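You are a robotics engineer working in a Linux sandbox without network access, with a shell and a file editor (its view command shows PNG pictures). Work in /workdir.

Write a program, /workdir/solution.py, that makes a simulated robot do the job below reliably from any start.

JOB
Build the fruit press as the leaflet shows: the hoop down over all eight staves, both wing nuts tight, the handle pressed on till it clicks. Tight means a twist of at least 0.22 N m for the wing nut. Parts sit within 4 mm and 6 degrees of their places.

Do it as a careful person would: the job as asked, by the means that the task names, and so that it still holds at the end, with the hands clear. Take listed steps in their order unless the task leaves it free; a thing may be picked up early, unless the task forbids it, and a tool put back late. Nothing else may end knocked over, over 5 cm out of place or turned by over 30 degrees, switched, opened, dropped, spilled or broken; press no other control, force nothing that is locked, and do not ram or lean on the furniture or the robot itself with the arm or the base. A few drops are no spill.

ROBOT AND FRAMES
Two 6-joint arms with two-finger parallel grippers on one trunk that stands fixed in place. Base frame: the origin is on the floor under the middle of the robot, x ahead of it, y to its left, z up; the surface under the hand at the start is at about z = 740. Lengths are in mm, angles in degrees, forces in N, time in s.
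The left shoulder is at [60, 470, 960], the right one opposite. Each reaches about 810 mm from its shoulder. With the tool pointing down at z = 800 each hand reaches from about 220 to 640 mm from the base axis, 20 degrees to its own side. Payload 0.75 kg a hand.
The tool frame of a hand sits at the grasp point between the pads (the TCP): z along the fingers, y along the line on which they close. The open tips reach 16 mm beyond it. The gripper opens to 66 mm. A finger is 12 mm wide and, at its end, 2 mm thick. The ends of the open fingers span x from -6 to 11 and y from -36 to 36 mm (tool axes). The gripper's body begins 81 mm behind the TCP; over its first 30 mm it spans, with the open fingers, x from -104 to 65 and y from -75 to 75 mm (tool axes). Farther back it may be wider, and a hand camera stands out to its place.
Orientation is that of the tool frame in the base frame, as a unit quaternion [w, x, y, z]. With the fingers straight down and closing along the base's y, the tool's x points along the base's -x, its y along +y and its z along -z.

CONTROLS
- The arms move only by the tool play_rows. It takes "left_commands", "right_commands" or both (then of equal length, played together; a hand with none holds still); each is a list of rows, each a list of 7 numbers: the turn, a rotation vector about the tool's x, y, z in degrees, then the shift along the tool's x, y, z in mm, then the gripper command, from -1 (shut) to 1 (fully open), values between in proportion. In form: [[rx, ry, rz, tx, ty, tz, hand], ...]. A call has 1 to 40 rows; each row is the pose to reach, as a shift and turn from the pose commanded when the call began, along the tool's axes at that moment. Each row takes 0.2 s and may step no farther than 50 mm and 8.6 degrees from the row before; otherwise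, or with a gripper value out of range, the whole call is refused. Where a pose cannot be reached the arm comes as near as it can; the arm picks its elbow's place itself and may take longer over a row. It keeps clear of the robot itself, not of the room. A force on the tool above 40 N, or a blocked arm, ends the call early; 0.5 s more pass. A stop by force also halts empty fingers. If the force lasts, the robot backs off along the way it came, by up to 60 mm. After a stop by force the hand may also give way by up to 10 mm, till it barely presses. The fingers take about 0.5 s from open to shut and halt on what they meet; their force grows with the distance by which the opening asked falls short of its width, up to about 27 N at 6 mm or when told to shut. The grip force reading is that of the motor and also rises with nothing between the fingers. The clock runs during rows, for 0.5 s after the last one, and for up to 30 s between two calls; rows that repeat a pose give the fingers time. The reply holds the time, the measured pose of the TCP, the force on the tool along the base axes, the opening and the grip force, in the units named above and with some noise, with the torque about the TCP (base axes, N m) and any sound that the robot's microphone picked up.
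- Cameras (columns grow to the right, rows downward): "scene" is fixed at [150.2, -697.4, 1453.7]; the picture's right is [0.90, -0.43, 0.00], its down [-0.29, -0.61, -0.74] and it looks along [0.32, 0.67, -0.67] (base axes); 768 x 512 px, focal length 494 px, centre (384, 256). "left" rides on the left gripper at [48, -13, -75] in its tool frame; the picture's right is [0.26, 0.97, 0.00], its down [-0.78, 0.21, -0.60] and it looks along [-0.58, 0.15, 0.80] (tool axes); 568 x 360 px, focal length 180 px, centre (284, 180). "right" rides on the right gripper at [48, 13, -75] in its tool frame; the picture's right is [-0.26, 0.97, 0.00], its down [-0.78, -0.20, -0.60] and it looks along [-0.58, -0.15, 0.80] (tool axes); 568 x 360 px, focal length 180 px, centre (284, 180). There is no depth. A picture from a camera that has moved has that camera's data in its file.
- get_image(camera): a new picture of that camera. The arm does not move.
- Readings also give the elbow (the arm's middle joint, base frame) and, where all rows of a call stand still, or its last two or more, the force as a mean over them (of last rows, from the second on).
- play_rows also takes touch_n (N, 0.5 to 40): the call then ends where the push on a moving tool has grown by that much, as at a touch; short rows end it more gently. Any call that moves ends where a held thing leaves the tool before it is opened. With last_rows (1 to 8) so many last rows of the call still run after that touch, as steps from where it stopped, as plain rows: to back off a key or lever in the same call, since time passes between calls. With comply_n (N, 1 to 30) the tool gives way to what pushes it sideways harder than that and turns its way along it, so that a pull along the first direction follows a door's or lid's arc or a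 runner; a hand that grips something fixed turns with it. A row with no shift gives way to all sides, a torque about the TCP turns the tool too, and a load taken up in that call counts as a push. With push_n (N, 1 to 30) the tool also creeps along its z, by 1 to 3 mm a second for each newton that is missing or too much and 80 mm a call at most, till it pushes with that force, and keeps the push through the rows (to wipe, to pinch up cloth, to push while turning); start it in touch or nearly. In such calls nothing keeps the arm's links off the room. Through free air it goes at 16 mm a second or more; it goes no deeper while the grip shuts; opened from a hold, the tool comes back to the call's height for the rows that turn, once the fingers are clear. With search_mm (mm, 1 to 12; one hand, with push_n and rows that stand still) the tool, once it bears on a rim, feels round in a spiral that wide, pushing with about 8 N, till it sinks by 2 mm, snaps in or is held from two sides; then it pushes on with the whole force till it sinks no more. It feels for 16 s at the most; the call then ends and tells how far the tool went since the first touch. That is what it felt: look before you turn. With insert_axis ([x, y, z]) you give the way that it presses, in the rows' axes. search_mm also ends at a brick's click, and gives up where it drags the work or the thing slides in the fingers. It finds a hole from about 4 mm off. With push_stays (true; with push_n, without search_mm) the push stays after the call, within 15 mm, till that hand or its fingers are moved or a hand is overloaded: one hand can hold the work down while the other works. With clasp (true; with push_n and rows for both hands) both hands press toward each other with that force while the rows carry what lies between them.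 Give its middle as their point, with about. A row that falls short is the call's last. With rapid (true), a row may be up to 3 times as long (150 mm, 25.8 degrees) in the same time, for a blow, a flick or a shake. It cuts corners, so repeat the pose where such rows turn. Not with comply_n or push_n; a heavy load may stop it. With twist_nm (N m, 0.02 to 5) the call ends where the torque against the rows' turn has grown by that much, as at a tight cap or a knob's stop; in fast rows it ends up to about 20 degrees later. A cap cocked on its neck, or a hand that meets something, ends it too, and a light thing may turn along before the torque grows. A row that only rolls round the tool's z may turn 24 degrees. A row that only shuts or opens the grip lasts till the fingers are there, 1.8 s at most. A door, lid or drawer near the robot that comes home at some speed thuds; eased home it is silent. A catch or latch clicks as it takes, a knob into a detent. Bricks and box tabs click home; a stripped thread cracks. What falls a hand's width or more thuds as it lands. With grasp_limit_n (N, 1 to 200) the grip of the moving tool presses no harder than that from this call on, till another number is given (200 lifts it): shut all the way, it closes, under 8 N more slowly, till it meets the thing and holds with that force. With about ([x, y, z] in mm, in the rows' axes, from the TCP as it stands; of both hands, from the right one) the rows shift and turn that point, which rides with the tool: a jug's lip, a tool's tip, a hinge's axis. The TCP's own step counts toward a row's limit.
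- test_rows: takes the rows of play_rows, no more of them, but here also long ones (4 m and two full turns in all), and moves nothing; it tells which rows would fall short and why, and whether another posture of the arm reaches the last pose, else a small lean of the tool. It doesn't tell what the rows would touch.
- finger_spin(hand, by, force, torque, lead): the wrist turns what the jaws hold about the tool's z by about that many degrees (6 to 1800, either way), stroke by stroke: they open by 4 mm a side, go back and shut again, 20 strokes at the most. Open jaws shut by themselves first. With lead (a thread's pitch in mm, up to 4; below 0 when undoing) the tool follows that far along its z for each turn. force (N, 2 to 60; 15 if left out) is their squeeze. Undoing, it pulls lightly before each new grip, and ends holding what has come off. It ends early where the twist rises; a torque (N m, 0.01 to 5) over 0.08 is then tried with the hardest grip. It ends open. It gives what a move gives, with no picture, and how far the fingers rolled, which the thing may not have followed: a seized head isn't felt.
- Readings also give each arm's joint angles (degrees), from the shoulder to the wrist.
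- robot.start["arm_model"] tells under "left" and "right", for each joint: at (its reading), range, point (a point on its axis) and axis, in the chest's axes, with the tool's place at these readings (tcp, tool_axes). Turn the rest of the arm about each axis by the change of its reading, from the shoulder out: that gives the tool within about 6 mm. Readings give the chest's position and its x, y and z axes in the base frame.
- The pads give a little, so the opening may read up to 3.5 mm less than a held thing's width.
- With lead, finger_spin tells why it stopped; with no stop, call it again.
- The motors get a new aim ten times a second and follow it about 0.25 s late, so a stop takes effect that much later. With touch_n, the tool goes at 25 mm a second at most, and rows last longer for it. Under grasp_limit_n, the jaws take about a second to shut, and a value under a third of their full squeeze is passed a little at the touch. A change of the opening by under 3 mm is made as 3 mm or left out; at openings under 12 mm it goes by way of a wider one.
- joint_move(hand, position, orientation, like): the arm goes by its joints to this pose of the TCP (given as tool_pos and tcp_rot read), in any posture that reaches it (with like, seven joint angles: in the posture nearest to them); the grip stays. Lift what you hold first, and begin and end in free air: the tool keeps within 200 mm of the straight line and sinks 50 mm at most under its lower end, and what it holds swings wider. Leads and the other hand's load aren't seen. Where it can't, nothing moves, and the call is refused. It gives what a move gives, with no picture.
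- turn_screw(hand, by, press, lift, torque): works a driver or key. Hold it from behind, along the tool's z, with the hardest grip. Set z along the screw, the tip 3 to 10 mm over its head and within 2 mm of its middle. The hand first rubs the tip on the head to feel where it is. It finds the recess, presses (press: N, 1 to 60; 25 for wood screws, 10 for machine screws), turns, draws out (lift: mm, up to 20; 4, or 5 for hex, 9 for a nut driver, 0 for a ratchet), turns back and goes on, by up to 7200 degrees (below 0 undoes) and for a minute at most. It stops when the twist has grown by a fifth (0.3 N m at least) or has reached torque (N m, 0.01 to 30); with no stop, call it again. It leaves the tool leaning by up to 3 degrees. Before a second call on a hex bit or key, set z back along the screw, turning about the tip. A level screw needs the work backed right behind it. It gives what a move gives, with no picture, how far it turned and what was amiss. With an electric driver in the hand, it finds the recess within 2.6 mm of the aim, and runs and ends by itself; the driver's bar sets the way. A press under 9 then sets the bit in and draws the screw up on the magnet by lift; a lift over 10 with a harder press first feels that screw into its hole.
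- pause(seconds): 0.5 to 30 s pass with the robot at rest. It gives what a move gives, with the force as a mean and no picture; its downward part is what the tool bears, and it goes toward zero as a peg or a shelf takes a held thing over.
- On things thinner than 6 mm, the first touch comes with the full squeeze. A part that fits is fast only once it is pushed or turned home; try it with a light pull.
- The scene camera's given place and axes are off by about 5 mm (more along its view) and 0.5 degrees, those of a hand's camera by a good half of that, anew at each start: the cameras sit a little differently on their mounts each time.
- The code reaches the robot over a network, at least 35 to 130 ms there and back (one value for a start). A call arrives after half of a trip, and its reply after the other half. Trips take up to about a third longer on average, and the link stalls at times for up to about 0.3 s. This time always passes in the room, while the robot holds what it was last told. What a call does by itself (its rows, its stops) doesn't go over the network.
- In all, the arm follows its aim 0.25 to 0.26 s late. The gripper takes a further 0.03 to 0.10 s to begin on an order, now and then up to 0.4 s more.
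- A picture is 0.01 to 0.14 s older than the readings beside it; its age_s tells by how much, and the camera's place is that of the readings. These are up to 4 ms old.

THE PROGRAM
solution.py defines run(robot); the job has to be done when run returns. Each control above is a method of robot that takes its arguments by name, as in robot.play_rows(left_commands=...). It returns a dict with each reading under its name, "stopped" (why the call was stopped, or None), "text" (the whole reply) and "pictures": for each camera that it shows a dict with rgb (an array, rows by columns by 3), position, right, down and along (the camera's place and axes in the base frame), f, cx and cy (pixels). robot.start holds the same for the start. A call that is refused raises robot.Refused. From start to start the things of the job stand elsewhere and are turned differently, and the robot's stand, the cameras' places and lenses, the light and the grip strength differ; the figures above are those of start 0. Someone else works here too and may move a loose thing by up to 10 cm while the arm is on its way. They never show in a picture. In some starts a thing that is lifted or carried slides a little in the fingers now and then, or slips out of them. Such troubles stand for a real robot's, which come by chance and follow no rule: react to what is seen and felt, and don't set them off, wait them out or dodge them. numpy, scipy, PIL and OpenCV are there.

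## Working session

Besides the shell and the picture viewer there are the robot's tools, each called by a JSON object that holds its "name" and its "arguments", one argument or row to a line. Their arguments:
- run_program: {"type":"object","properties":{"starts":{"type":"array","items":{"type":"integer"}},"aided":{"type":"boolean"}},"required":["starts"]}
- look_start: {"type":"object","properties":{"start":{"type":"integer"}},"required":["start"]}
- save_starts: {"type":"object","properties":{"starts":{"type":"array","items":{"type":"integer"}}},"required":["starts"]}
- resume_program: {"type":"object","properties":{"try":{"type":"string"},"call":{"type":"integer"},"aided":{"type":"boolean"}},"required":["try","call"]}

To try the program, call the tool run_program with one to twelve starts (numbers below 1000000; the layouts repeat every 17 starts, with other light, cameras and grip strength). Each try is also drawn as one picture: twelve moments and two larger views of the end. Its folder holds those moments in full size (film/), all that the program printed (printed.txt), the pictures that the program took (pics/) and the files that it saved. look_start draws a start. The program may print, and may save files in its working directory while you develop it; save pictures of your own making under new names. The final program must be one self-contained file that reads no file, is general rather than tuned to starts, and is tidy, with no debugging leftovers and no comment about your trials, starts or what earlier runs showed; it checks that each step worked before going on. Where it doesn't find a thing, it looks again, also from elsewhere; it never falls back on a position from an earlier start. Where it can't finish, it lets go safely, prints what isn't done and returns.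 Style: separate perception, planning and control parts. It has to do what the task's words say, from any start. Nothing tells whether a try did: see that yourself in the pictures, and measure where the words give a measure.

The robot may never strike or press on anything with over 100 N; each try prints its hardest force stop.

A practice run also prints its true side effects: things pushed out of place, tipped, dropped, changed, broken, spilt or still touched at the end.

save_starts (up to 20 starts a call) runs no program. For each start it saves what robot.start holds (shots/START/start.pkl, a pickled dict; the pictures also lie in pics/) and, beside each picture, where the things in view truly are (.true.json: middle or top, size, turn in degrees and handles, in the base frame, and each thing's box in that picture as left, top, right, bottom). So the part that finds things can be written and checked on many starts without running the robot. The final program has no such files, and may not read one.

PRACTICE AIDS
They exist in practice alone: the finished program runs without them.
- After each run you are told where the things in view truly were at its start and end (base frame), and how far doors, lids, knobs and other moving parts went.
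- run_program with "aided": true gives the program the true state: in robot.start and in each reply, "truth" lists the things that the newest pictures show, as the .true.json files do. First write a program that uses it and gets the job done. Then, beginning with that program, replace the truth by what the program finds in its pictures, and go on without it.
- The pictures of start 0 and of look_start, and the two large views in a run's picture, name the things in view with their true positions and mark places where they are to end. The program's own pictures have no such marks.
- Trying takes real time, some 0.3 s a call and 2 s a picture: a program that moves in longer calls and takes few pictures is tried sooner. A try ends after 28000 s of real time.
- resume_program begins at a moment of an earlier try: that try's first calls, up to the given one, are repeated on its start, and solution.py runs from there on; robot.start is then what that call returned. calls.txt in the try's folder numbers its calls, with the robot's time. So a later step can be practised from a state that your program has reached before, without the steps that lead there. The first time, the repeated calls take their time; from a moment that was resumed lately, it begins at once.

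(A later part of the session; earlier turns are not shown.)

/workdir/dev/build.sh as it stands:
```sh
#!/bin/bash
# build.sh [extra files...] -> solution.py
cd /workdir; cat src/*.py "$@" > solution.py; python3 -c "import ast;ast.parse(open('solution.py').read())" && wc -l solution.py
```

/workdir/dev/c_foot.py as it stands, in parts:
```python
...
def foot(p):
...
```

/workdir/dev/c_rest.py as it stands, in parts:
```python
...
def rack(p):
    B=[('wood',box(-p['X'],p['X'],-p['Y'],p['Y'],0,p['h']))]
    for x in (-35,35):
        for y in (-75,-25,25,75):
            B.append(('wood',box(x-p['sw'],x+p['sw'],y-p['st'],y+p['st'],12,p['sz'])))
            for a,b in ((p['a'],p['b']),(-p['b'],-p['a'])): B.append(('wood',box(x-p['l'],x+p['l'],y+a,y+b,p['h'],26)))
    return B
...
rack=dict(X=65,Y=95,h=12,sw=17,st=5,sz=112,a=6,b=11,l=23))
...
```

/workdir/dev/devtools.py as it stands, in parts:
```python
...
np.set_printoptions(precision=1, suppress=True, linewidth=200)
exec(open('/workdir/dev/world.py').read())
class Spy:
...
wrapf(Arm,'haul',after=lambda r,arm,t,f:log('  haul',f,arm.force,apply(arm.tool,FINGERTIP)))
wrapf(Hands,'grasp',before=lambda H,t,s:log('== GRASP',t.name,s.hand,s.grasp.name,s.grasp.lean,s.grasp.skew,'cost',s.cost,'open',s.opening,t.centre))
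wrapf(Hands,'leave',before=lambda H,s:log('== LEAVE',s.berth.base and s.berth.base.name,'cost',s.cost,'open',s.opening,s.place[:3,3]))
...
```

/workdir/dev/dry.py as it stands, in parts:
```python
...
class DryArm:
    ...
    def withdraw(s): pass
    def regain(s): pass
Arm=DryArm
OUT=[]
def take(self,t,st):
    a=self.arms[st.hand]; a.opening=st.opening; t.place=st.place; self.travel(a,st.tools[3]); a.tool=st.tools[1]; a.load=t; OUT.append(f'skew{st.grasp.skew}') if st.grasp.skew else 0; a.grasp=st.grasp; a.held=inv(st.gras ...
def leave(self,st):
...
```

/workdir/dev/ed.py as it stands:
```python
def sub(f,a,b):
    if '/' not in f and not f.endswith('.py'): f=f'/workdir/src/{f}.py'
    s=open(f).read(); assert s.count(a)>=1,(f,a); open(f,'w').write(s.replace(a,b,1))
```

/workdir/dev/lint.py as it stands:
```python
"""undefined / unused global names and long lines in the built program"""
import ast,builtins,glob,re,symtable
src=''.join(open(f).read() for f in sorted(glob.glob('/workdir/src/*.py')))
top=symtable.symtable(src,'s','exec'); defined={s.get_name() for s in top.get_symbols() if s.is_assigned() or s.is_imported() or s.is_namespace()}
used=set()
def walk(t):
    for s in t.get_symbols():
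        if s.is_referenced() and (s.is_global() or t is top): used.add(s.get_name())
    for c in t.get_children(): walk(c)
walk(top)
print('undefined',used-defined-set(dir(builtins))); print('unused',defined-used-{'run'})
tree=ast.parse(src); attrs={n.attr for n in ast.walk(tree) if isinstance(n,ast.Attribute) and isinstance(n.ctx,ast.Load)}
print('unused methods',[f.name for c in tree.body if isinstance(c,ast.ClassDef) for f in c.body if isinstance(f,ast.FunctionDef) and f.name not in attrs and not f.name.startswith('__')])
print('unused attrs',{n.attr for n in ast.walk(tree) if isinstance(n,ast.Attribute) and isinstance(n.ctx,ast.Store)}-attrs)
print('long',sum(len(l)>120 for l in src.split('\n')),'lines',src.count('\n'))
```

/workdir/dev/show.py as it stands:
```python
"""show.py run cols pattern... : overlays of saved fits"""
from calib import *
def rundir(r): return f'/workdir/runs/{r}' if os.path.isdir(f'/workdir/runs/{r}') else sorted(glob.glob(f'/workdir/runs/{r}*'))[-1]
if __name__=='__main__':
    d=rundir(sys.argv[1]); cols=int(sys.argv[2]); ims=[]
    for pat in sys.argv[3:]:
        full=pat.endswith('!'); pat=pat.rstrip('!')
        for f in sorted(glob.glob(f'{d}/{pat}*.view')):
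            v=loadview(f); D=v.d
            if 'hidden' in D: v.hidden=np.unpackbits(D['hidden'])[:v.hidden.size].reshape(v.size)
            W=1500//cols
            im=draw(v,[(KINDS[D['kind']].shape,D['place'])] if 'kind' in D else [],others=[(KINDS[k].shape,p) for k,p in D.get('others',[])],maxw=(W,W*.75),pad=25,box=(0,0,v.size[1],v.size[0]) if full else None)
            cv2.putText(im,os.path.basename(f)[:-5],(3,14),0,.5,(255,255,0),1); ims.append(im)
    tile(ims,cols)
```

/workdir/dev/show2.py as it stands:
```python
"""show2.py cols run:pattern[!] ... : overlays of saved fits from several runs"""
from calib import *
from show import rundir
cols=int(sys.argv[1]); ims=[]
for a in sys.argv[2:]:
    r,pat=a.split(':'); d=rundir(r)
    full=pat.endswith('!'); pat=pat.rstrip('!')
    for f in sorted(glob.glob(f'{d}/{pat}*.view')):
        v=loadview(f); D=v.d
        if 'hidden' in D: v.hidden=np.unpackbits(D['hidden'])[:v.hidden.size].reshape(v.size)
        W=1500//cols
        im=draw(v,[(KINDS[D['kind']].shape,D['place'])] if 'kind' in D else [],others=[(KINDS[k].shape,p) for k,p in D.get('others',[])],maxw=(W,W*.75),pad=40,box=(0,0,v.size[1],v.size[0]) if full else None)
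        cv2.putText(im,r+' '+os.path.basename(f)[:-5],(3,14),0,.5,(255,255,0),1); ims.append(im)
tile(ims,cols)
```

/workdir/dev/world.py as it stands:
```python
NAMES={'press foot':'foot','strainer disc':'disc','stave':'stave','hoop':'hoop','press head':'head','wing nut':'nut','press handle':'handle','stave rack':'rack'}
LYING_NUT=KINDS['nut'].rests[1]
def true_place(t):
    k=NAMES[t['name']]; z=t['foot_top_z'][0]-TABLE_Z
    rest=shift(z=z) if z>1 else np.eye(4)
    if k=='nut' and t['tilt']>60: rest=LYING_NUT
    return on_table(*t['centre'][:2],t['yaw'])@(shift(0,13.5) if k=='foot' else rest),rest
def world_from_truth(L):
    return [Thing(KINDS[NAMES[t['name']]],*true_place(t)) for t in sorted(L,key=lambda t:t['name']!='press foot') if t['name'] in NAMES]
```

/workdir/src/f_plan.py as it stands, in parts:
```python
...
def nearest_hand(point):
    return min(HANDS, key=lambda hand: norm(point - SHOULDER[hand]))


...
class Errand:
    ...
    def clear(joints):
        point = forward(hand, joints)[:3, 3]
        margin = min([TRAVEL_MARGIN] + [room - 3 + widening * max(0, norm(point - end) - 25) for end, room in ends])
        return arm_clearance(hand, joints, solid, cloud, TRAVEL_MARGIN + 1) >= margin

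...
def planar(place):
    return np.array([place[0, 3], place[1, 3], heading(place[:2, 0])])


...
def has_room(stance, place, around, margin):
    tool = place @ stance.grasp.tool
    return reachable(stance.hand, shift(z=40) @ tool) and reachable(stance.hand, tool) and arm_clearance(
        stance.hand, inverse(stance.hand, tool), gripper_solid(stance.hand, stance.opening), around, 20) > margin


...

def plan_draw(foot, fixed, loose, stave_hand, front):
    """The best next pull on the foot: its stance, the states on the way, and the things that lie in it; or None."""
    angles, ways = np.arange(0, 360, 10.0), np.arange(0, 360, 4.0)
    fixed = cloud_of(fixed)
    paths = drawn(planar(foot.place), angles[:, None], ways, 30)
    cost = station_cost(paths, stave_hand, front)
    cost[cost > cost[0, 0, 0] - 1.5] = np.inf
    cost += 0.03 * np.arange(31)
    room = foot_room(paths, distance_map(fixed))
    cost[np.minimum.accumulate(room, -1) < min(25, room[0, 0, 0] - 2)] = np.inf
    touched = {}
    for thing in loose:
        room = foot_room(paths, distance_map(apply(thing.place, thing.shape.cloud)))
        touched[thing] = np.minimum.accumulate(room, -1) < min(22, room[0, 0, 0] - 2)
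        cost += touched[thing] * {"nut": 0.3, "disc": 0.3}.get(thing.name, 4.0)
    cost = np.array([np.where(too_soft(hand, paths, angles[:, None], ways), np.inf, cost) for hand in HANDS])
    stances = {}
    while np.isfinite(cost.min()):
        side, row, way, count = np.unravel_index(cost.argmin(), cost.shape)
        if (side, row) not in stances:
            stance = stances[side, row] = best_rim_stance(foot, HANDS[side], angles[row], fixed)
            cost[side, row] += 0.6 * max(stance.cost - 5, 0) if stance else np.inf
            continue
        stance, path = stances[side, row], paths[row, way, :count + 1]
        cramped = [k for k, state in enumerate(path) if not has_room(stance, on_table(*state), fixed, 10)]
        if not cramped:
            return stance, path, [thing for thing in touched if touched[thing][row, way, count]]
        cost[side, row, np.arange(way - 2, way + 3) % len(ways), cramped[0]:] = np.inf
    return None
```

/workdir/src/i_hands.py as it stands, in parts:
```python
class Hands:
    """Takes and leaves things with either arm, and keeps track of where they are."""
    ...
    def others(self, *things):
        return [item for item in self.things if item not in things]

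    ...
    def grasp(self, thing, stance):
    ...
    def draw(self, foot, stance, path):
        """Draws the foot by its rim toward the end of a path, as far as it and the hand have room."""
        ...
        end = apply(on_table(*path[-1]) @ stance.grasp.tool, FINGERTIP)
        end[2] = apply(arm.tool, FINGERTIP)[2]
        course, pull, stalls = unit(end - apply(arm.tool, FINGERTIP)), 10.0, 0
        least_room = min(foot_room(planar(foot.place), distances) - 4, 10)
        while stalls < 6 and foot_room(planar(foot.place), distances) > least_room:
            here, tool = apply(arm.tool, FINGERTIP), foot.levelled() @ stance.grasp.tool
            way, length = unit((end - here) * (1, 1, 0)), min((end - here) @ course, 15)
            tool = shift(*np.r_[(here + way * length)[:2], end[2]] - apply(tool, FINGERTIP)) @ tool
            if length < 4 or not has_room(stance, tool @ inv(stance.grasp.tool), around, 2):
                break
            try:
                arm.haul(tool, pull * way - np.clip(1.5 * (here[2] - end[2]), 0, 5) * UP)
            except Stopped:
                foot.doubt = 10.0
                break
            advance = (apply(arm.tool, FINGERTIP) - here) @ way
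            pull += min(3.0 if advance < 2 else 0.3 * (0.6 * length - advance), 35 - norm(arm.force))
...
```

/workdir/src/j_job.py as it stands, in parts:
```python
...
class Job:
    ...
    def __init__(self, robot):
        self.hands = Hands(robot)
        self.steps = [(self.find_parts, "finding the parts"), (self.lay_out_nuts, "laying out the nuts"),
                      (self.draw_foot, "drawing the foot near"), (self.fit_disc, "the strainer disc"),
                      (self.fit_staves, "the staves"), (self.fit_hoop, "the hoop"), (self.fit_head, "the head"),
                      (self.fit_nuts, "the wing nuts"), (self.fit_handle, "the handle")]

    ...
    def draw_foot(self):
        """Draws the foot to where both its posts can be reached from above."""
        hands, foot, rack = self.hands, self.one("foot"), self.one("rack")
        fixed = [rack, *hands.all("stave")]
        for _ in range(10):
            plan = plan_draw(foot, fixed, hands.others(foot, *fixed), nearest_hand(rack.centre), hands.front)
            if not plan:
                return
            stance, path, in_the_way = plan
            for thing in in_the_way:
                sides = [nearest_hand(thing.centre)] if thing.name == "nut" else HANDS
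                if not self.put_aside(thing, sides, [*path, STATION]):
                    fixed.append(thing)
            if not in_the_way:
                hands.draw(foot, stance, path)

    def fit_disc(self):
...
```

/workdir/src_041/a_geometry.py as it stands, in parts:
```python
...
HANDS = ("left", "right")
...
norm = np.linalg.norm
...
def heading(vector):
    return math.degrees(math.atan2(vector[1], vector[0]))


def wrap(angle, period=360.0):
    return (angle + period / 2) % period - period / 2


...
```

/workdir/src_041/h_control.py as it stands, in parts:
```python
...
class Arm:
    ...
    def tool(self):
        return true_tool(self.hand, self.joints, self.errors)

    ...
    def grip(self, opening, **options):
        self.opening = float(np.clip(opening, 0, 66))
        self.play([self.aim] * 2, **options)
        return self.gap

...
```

```bash
cd /workdir/runs; for r in 041_start17 041_start20 041_start33; do awk '/STEP draw_foot/{f=1} /STEP fit_disc/{f=0} f' $r/log.txt | grep -B3 -A3 "stopped\|!!" | cut -c1-220 | head -9; done
```

```text
149 track foot 0.7 803 moved [1.  0.4 0.3] [-0.3 -0.1  0.1]
150   haul [-20.6  -4.1  -1.7] [26.2 -7.9  2.8] [325.6  74.4 792.4]
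151 track foot 0.7 803 moved [ 0.1  0.1 -0.1] [ 0.1 -0.   0. ]
152    # play_rows ['stopped in row 2 (left hand): the arm was blocked; the commanded pose is now the measured one'] {}
153   haul [0. 0. 0.] [-1.8  2.2 -0.4] [321.2  76.1 792.4]
155   grip 16 16.4
156   step to [320.1  80.4 815.1] miss [ 3.5 -8.5  8.9] F [ 3.5 -5.  -2.1] gap 16.4
168 track foot 0.7 725 moved [ 0.7  0.7 -0.3] [-0.1  0.1 -0.1]
169   haul [-17.7   2.5   0. ] [24.2  3.2  1.5] [302.2 -54.1 793.1]
170 track foot 0.7 723 moved [ 0.2  0.1 -0.2] [ 0.1 -0.  -0.3]
171    # play_rows ['stopped in row 2 (right hand): the arm was blocked; the commanded pose is now the measured one'] {}
172   haul [0. 0. 0.] [ 1.4  2.5 -1.6] [301.  -52.7 793.3]
174   grip 13 12.7
175   step to [298.7 -59.  817.1] miss [1.9 4.4 9.9] F [ 2.3  5.  -2.4] gap 12.7
190 track foot 0.7 1049 moved [ 1.8 -1.1  0.3] [-0.1 -0.  -0.1]
191   haul [  9.6 -14.6  -0.2] [-7.3 27.4  1.9] [331.1 -73.4 791.8]
192 track foot 0.71 1050 moved [ 2.6 -0.5  0. ] [-0.3  0.2 -0.2]
193    # play_rows ['stopped in row 1 (right hand): the arm was blocked; the commanded pose is now the measured one'] {}
194   haul [0. 0. 0.] [-0.4 -2.9 -0.2] [331.3 -73.3 792.3]
196   grip 13 12.6
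197   step to [327.9 -70.6 817.1] miss [2.9 3.  8.4] F [ 0.4  1.1 -3.1] gap 12.6
```

```bash
cd /workdir/dev; python3 - <<'E'
import sys; sys.path.insert(0,'/workdir/dev')
from ed import sub
sub('f_plan','''def plan_draw(foot, fixed, loose, stave_hand, front):
    """The best next pull on the foot: its stance, the states on the way, and the things that lie in it; or None."""''',
'''def plan_draw(foot, fixed, loose, stave_hand, front, vain):
    """The best next pull on the foot: its stance, the states on the way, and the things that lie in it; or None.

    Pinches like the vain ones are left out.
    """''')
sub('f_plan','''    cost[cost > cost[0, 0, 0] - 1.5] = np.inf
''','''    cost[(cost > cost[0, 0, 0] - 1.5) | (np.arange(31) < 2)] = np.inf
''')
sub('f_plan','''    stances = {}
    while''','''    for stance in vain:
        cost[HANDS.index(stance.hand), np.abs(wrap(angles - heading(stance.grasp.tool[:2, 3]))) < 25] = np.inf
    stances = {}
    while''')
sub('j_job','''        self.hands = Hands(robot)
''','''        self.hands, self.vain_pulls = Hands(robot), []
''')
sub('j_job','''            plan = plan_draw(foot, fixed, hands.others(foot, *fixed), nearest_hand(rack.centre), hands.front)
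''','''            plan = plan_draw(foot, fixed, hands.others(foot, *fixed), nearest_hand(rack.centre), hands.front,
                             self.vain_pulls)
''')
sub('j_job','''                hands.draw(foot, stance, path)
''','''                self.vain_pulls.append(stance)
                hands.draw(foot, stance, path)
                if norm(planar(foot.place) - path[0]) > 9:
                    self.vain_pulls.clear()
''')
sub('i_hands','''            if length < 4 or not has_room(''','''            if length < 4 or here[2] > end[2] + 5 or not has_room(''')
sub('devtools.py',"s.grasp.lean,s.grasp.skew,","s.grasp.lean,s.grasp.width,")
sub('dry.py'," OUT.append(f'skew{st.grasp.skew}') if st.grasp.skew else 0;","")
sub('dry.py',"    def regain(s): pass","    def regain(s): pass\n    def grip(s,o): s.opening=o")
E
cd /workdir; dev/build.sh dev/devtools.py; cd dev; python3 lint.py | tail; (python3 dry.py 7 15 8 4 > /tmp/d1.txt 2>&1 &) ; timeout 560 python3 dry.py 13 1 5 3; cat /tmp/d1.txt
```

```text
2405 solution.py
undefined set()
unused set()
unused methods []
unused attrs {'outlines'}
long 13 lines 2313
The press is built.
13 nut:lt-65(1,4)@410,420 nut:rt-70(3,6)@425,-525 disc:rk0(3,4)@545,-495 draw:r[371, -98, -56] draw:r[367, 3, -64] disc:rk0(3,3) stav:le20(0,1) stav:lf15(0,0) stav:lf10(0,0) stav:le-10(1,1) stav:lf25(0,2) stav:lf20(0,1) stav:lf5(0,0) stav:lf0(0,0) hoop:rw0(0,0) head:ra20(1,1) nut:rt0(0,2) screw568 nut:lt0(0,0) screw514 hand:lr35(6,2)r520@395,390 hand:lh-30(0,5)r574 73
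The press is built.
1 nut:rt-65(1,11)@290,-135 nut:lt-25(1,2)@395,405 nut:rt-70(1,5)@395,-465 draw:l[355, 40, -74] draw:l[349, 8, -66] disc:rk40(9,6) stav:le20(0,0) stav:lf10(0,0) stav:lf5(0,0) stav:le-10(0,1) stav:lf20(0,1) stav:lf15(0,0) stav:lf5(0,0) stav:lf5(0,0) hoop:rw0(0,0) head:ra20(1,1) nut:rt0(0,0) screw557 nut:lt0(0,0) screw502 hand:lh-20(0,4)r580 104
The press is built.
5 nut:lt-70(1,4)@395,375 nut:rt75(1,8)@485,-300 disc:rk0(3,6)@530,-555 draw:r[389, -145, -48] draw:r[377, -41, -77] draw:l[361, -33, -82] draw:r[379, -26, -93] draw:l[360, -7, -90] disc:rk0(3,3) stav:le25(0,1) stav:le30(1,1) stav:le20(0,1) stav:le5(0,0) stav:lf15(0,5) stav:rf5(0,0) stav:lf15(0,0) stav:lf10(0,0) stav:lf20(0,1) hoop:rw0(0,0) head:ra20(1,1) nut:rt0(0,0) screw524 nut:lt0(0,0) screw534 hand:lr30(1,1)r514@455,330 hand:lh-30(0,3)r572 81
The press is built.
3 nut:lt75(0,6)@395,360 nut:rt-45(2,2)@440,-450 disc:rk0(3,4)@485,-240 draw:r[366, -50, -64] draw:l[356, -11, -55] disc:rk0(3,3) stav:le25(0,1) stav:lf10(0,0) stav:lf10(0,0) stav:le-5(0,2) stav:lf25(0,2) stav:lf20(0,1) stav:lf0(0,0) stav:lf5(0,0) hoop:rw0(0,0) head:ra20(1,1) nut:rt0(0,1) screw565 nut:lt0(0,0) screw519 hand:lh-30(1,8)r585 77
The press is built.
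7 nut:lb10(1,20)@380,105 nut:lt-70(2,4)@425,420 nut:rr40(9,5)@320,-45 nut:rt75(1,9)@560,-450 draw:l[378, 19, -82] disc:rk-10(3,3) stav:le20(0,1) stav:le20(0,1) stav:le10(0,0) stav:le5(0,0) stav:lf5(0,6) stav:rf15(0,1) stav:lf10(0,0) stav:lf5(0,0) stav:le30(1,7) stav:lf5(0,0) hoop:rw0(0,0) head:ra30(1,2) nut:rt0(0,1) screw561 nut:lt0(0,0) screw519 hand:lh-30(1,3)r569 169
The press is built.
15 nut:rt65(1,10)@290,30 nut:lt0(0,1)@530,345 nut:rt-45(2,3)@485,-315 disc:rk0(3,8)@395,-555 draw:r[353, -148, -66] draw:r[362, -42, -74] disc:rk0(3,3) stav:le30(0,2) stav:lf20(0,1) stav:lf15(0,0) stav:le0(0,2) stav:lf-5(0,5) stav:rf5(0,0) stav:lf25(0,2) stav:lf10(0,0) stav:lf-5(0,0) hoop:rw10(0,0) head:ra10(1,1) nut:rt0(0,0) screw521 nut:lt0(0,0) screw549 hand:lh-30(0,17)r594 100
```

```bash
cd /workdir/dev; python3 - <<'E'
import sys; sys.path.insert(0,'/workdir/dev')
from ed import sub
sub('c_parts','26, 7, range(-30, 51, 10))','26, 7, range(-40, 51, 10))')
sub('c_parts','26, 5, range(-30, 51, 10), 2)','26, 5, range(-40, 51, 10), 2)')
E
cat /tmp/d1.txt | tail -4; cd ../runs; for r in 041_*; do grep -B3 -A1 "!! Trying again: the \(nut\|hoop\|foot\) \(is not\|lies\)" $r/log.txt | grep "!!\|track" | awk -v r=$r '/!!/{print r, $0; print "     ", last} {last=$0}' | cut -c1-120; grep -A40 "is not where" $r/log.txt | grep "find \|GRASP" | head -2 | cut -c1-150; done
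```

```text
The press is built.
7 nut:lb10(1,20)@380,105 nut:lt-70(2,4)@425,420 nut:rr40(9,5)@320,-45 nut:rt75(1,9)@560,-450 draw:l[378, 19, -82] disc:rk-10(3,3) stav:le20(0,1) stav:le20(0,1) stav:le10(0,0) stav:le5(0,0) stav:lf5(0,6) stav:rf15(0,1) stav:lf10(0,0) stav:lf5(0,0) stav:le30(1,7) stav:lf5(0,0) hoop:rw0(0,0) head:ra30(1,2) nut:rt0(0,1) screw561 nut:lt0(0,0) screw519 hand:lh-30(1,3)r569 169
The press is built.
15 nut:rt65(1,10)@290,30 nut:lt0(0,1)@530,345 nut:rt-45(2,3)@485,-315 disc:rk0(3,8)@395,-555 draw:r[353, -148, -66] draw:r[362, -42, -74] disc:rk0(3,3) stav:le30(0,2) stav:lf20(0,1) stav:lf15(0,0) stav:le0(0,2) stav:lf-5(0,5) stav:rf5(0,0) stav:lf25(0,2) stav:lf10(0,0) stav:lf-5(0,0) hoop:rw10(0,0) head:ra10(1,1) nut:rt0(0,0) screw521 nut:lt0(0,0) screw549 hand:lh-30(0,17)r594 100
041_start18 668 !! Trying again: the nut is not where it was.
      668 track nut 0.01 127 moved [0.1 0.5 0.2] [ 0.   0.1 -0. ]
682 find nut 6 (array([438.3, 486.8, 751. ]), 95, 0, [([439.0, 482.0, 751.0], -85.0, 0)])
682 == GRASP nut left tips 0 0.0 cost 0.0 open 65 [438.3 486.8 751. ]
041_start20 672 !! Trying again: the nut is not where it was.
      672 track nut 0.0 124 moved [0.3 0.2 0.8] [-0.   0.1 -0. ]
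686 find nut 6 (array([327.3, 425.7, 751. ]), 97, 0, [([322.0, 422.0, 751.0], -82.0, 0)])
686 == GRASP nut left tips 0 0.0 cost 1.19 open 65 [327.3 425.7 751. ]
041_start21 32 !! Trying again: the nut is not where it was.
      32 track nut 0.01 104 moved [0.4 1.5 0. ] [ 0. -0.  0.]
041_start21 81 !! Trying again: the nut lies otherwise than it seemed.
      81 track nut 0.28 89 moved [-2.   2.7 -1.5] [0.2 0.1 3.9]
041_start21 151 !! Trying again: the nut lies otherwise than it seemed.
      151 track nut 0.38 102 moved [ 7.2  2.9 -2.1] [-0.1 -0.1  3.5]
46 find nut 6 (array([397.4, 276.8, 749. ]), 143, 90, [([397.0, 273.0, 749.0], 144.0, 90)])
46 == GRASP nut left rolled -135 0.0 cost 4.28 open 48 [397.4 276.8 749. ]
041_start24 801 !! Trying again: the nut lies otherwise than it seemed.
      801 track nut 0.29 89 moved [-12.8   3.2  -0.7] [ -0.1   0.1 -27.4]
041_start25 64 !! Trying again: the nut lies otherwise than it seemed.
      64 track nut 0.5 79 moved [ 1.6 -0.8  0.5] [-0.  -0.   2.5]
041_start25 682 !! Trying again: the hoop is not where it was.
      682 track hoop 0.45 363 moved [-2.4 -0.5 -1. ] [ 0.1  0.  -1. ]
041_start25 772 !! Trying again: the nut is not where it was.
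      772 track nut 0.05 121 moved [ 3.2 -2.2 -0.1] [-0.1 -0.   0.8]
690 == GRASP hoop right wall 10 0.0 cost 0.14 open 42 [ 306.1 -427.9  749. ]
786 find nut 6 (array([ 376.7, -398.1,  751. ]), 152, 0, [([377.0, -397.0, 751.0], -28.0, 0)])
041_start28 30 !! Trying again: the nut lies otherwise than it seemed.
      30 track nut 0.48 89 moved [0.4 0.2 2.2] [-0.  -0.1  4.9]
041_start29 32 !! Trying again: the nut lies otherwise than it seemed.
      32 track nut 0.49 108 moved [0.8 1.7 0.6] [ 0.1 -0.1 -6.9]
041_start29 193 !! Trying again: the foot is not where it was.
      193 track foot 0.31 1147 moved [ 3.9 -2.3 -5.2] [-0.2  0.2  1. ]
202 == GRASP foot left rim -10 0.0 cost 13.17 open 16 [ 420.  -132.   845.5]
041_start31 95 !! Trying again: the nut lies otherwise than it seemed.
      95 track nut 0.4 103 moved [ 0.3 -1.   0.6] [-0.  -0.   5.4]
041_start33 30 !! Trying again: the nut lies otherwise than it seemed.
      30 track nut 0.52 87 moved [-1.7 -1.6  2. ] [ 0.  -0.1 -1.6]
```

```bash
cd /workdir/dev; awk '$1>=680 && $1<=694' ../runs/041_start25/log.txt | grep "track\|!!" | cut -c1-120;  awk '$1>=186 && $1<=206' ../runs/041_start29/log.txt | grep "track\|!!\|==" | cut -c1-150; python3 show2.py 3 '041_start25:0682_hoop' '041_start25:069[0-5]_hoop' '041_start29:0193_foot!' '041_start29:020[3-7]_foot!'
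```

```text
682 track hoop 0.45 363 moved [-2.4 -0.5 -1. ] [ 0.1  0.  -1. ]
682 !! Trying again: the hoop is not where it was.
690 track hoop 0.73 239 moved [ 1.   1.6 -1.3] [-0.  -0.   0.3]
690 track hoop 0.72 237 moved [-0.7  2.2 -2.1] [0.1 0.1 1.1]
690 track hoop 0.71 239 moved [ 0.8  0.3 -1.1] [-0.1  0.1  0.3]
692 track hoop 0.46 364 moved [-3.2 -1.8 -1.3] [0.1 0.  0.7]
189 track foot 0.68 1208 moved [-1.8 -0.9  0.3] [ 0.2  0.1 -0.6]
189 == LEFT foot [ 418.2 -132.4  845.5] 115 [([431.0, -120.0, 845.0], 115.0, 0)] foot [([431.0, -120.0, 845.0], 115.0, 0)]
189 == GRASP foot left rim -10 0.0 cost 12.99 open 16 [ 418.2 -132.4  845.5]
193 track foot 0.31 1147 moved [ 3.9 -2.3 -5.2] [-0.2  0.2  1. ]
193 !! Trying again: the foot is not where it was.
202 track foot 0.63 1120 moved [3.  3.2 1.3] [ 0.1 -0.2  0.1]
202 track foot 0.64 1113 moved [1.8 0.4 1.4] [-0.3 -0.1 -0.1]
202 track foot 0.62 989 moved [0.9 5.2 2.2] [0.3 0.2 0.3]
202 == GRASP foot left rim -10 0.0 cost 13.17 open 16 [ 420.  -132.   845.5]
205 track foot 0.67 1138 moved [-6.6  5.9 -4.1] [-0.1  0.1 -0. ]
```

View /workdir/v/a.png

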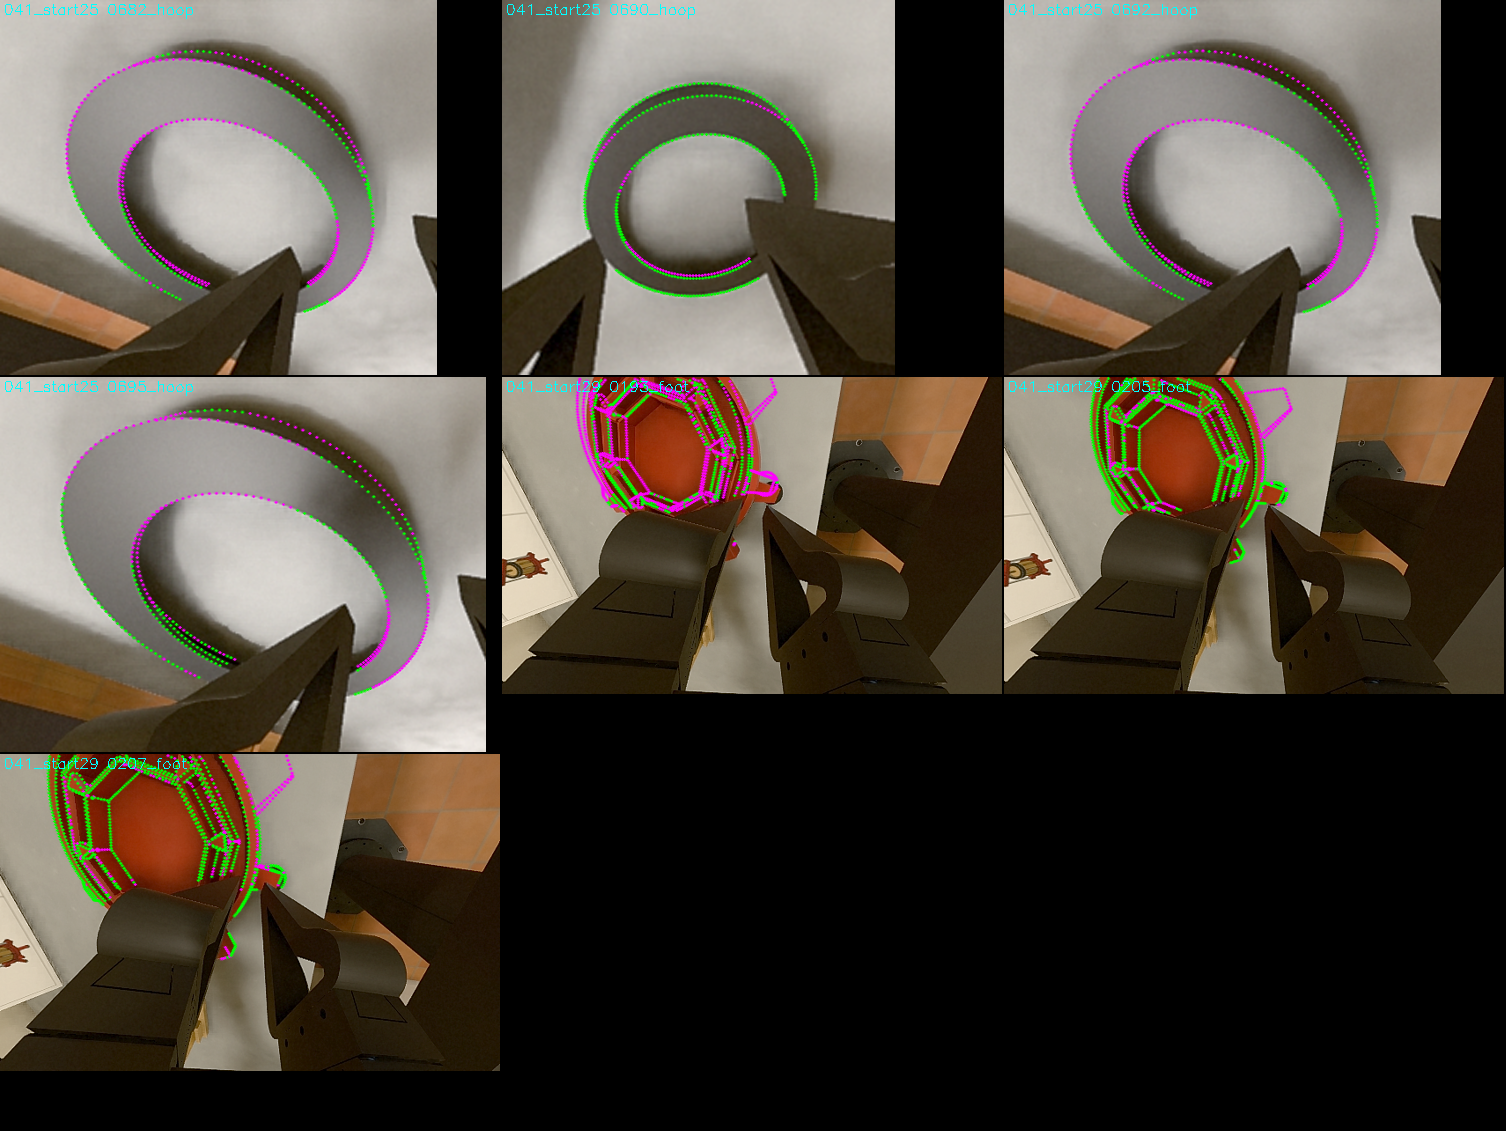

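```bash
pgrep -af dry.py; cat /tmp/d1.txt; cd /workdir; wc -l src/*.py
```

```text
The press is built.
7 nut:lb10(1,20)@380,105 nut:lt-70(2,4)@425,420 nut:rr40(9,5)@320,-45 nut:rt75(1,9)@560,-450 draw:l[378, 19, -82] disc:rk-10(3,3) stav:le20(0,1) stav:le20(0,1) stav:le10(0,0) stav:le5(0,0) stav:lf5(0,6) stav:rf15(0,1) stav:lf10(0,0) stav:lf5(0,0) stav:le30(1,7) stav:lf5(0,0) hoop:rw0(0,0) head:ra30(1,2) nut:rt0(0,1) screw561 nut:lt0(0,0) screw519 hand:lh-30(1,3)r569 169
The press is built.
15 nut:rt65(1,10)@290,30 nut:lt0(0,1)@530,345 nut:rt-45(2,3)@485,-315 disc:rk0(3,8)@395,-555 draw:r[353, -148, -66] draw:r[362, -42, -74] disc:rk0(3,3) stav:le30(0,2) stav:lf20(0,1) stav:lf15(0,0) stav:le0(0,2) stav:lf-5(0,5) stav:rf5(0,0) stav:lf25(0,2) stav:lf10(0,0) stav:lf-5(0,0) hoop:rw10(0,0) head:ra10(1,1) nut:rt0(0,0) screw521 nut:lt0(0,0) screw549 hand:lh-30(0,17)r594 100
The press is built.
8 nut:rt-95(1,13)@290,30 nut:lt-70(1,4)@395,375 nut:rt50(3,5)@410,-315 draw:r[348, -79, 147] draw:r[354, -34, 121] disc:rk0(3,3) stav:le30(0,1) stav:lf15(0,0) stav:lf15(0,0) stav:lf25(1,2) stav:lf35(1,5) stav:lf30(1,5) stav:lf-5(0,0) stav:le20(0,6) stav:lf5(0,0) hoop:rw10(0,0) head:ra10(1,1) nut:lt0(0,0) screw535 nut:rt0(0,0) screw544 hand:lh40(3,47)r594 119
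The press is built.
4 nut:lr75(5,7)@335,255 nut:lt-110(1,15)@320,-60 nut:rt-45(4,4)@425,-285 draw:l[360, 53, -79] draw:l[362, -2, -91] disc:rk0(3,3) stav:le20(0,1) stav:lf20(1,1) stav:le5(0,0) stav:le0(0,0) stav:lf5(0,5) stav:rf10(0,0) stav:lf10(0,0) stav:lf10(0,0) stav:lf5(0,0) hoop:rw10(0,0) head:ra20(1,1) nut:rt0(0,0) screw528 nut:lt0(0,0) screw533 hand:lr45(6,4)r555@470,450 hand:lh-30(0,3)r567 121
   164 src/a_geometry.py
   113 src/b_shapes.py
   274 src/c_parts.py
   252 src/d_view.py
    86 src/e_track.py
   129 src/e_where.py
   452 src/f_plan.py
   268 src/h_control.py
   413 src/i_hands.py
   162 src/j_job.py
  2313 total
```

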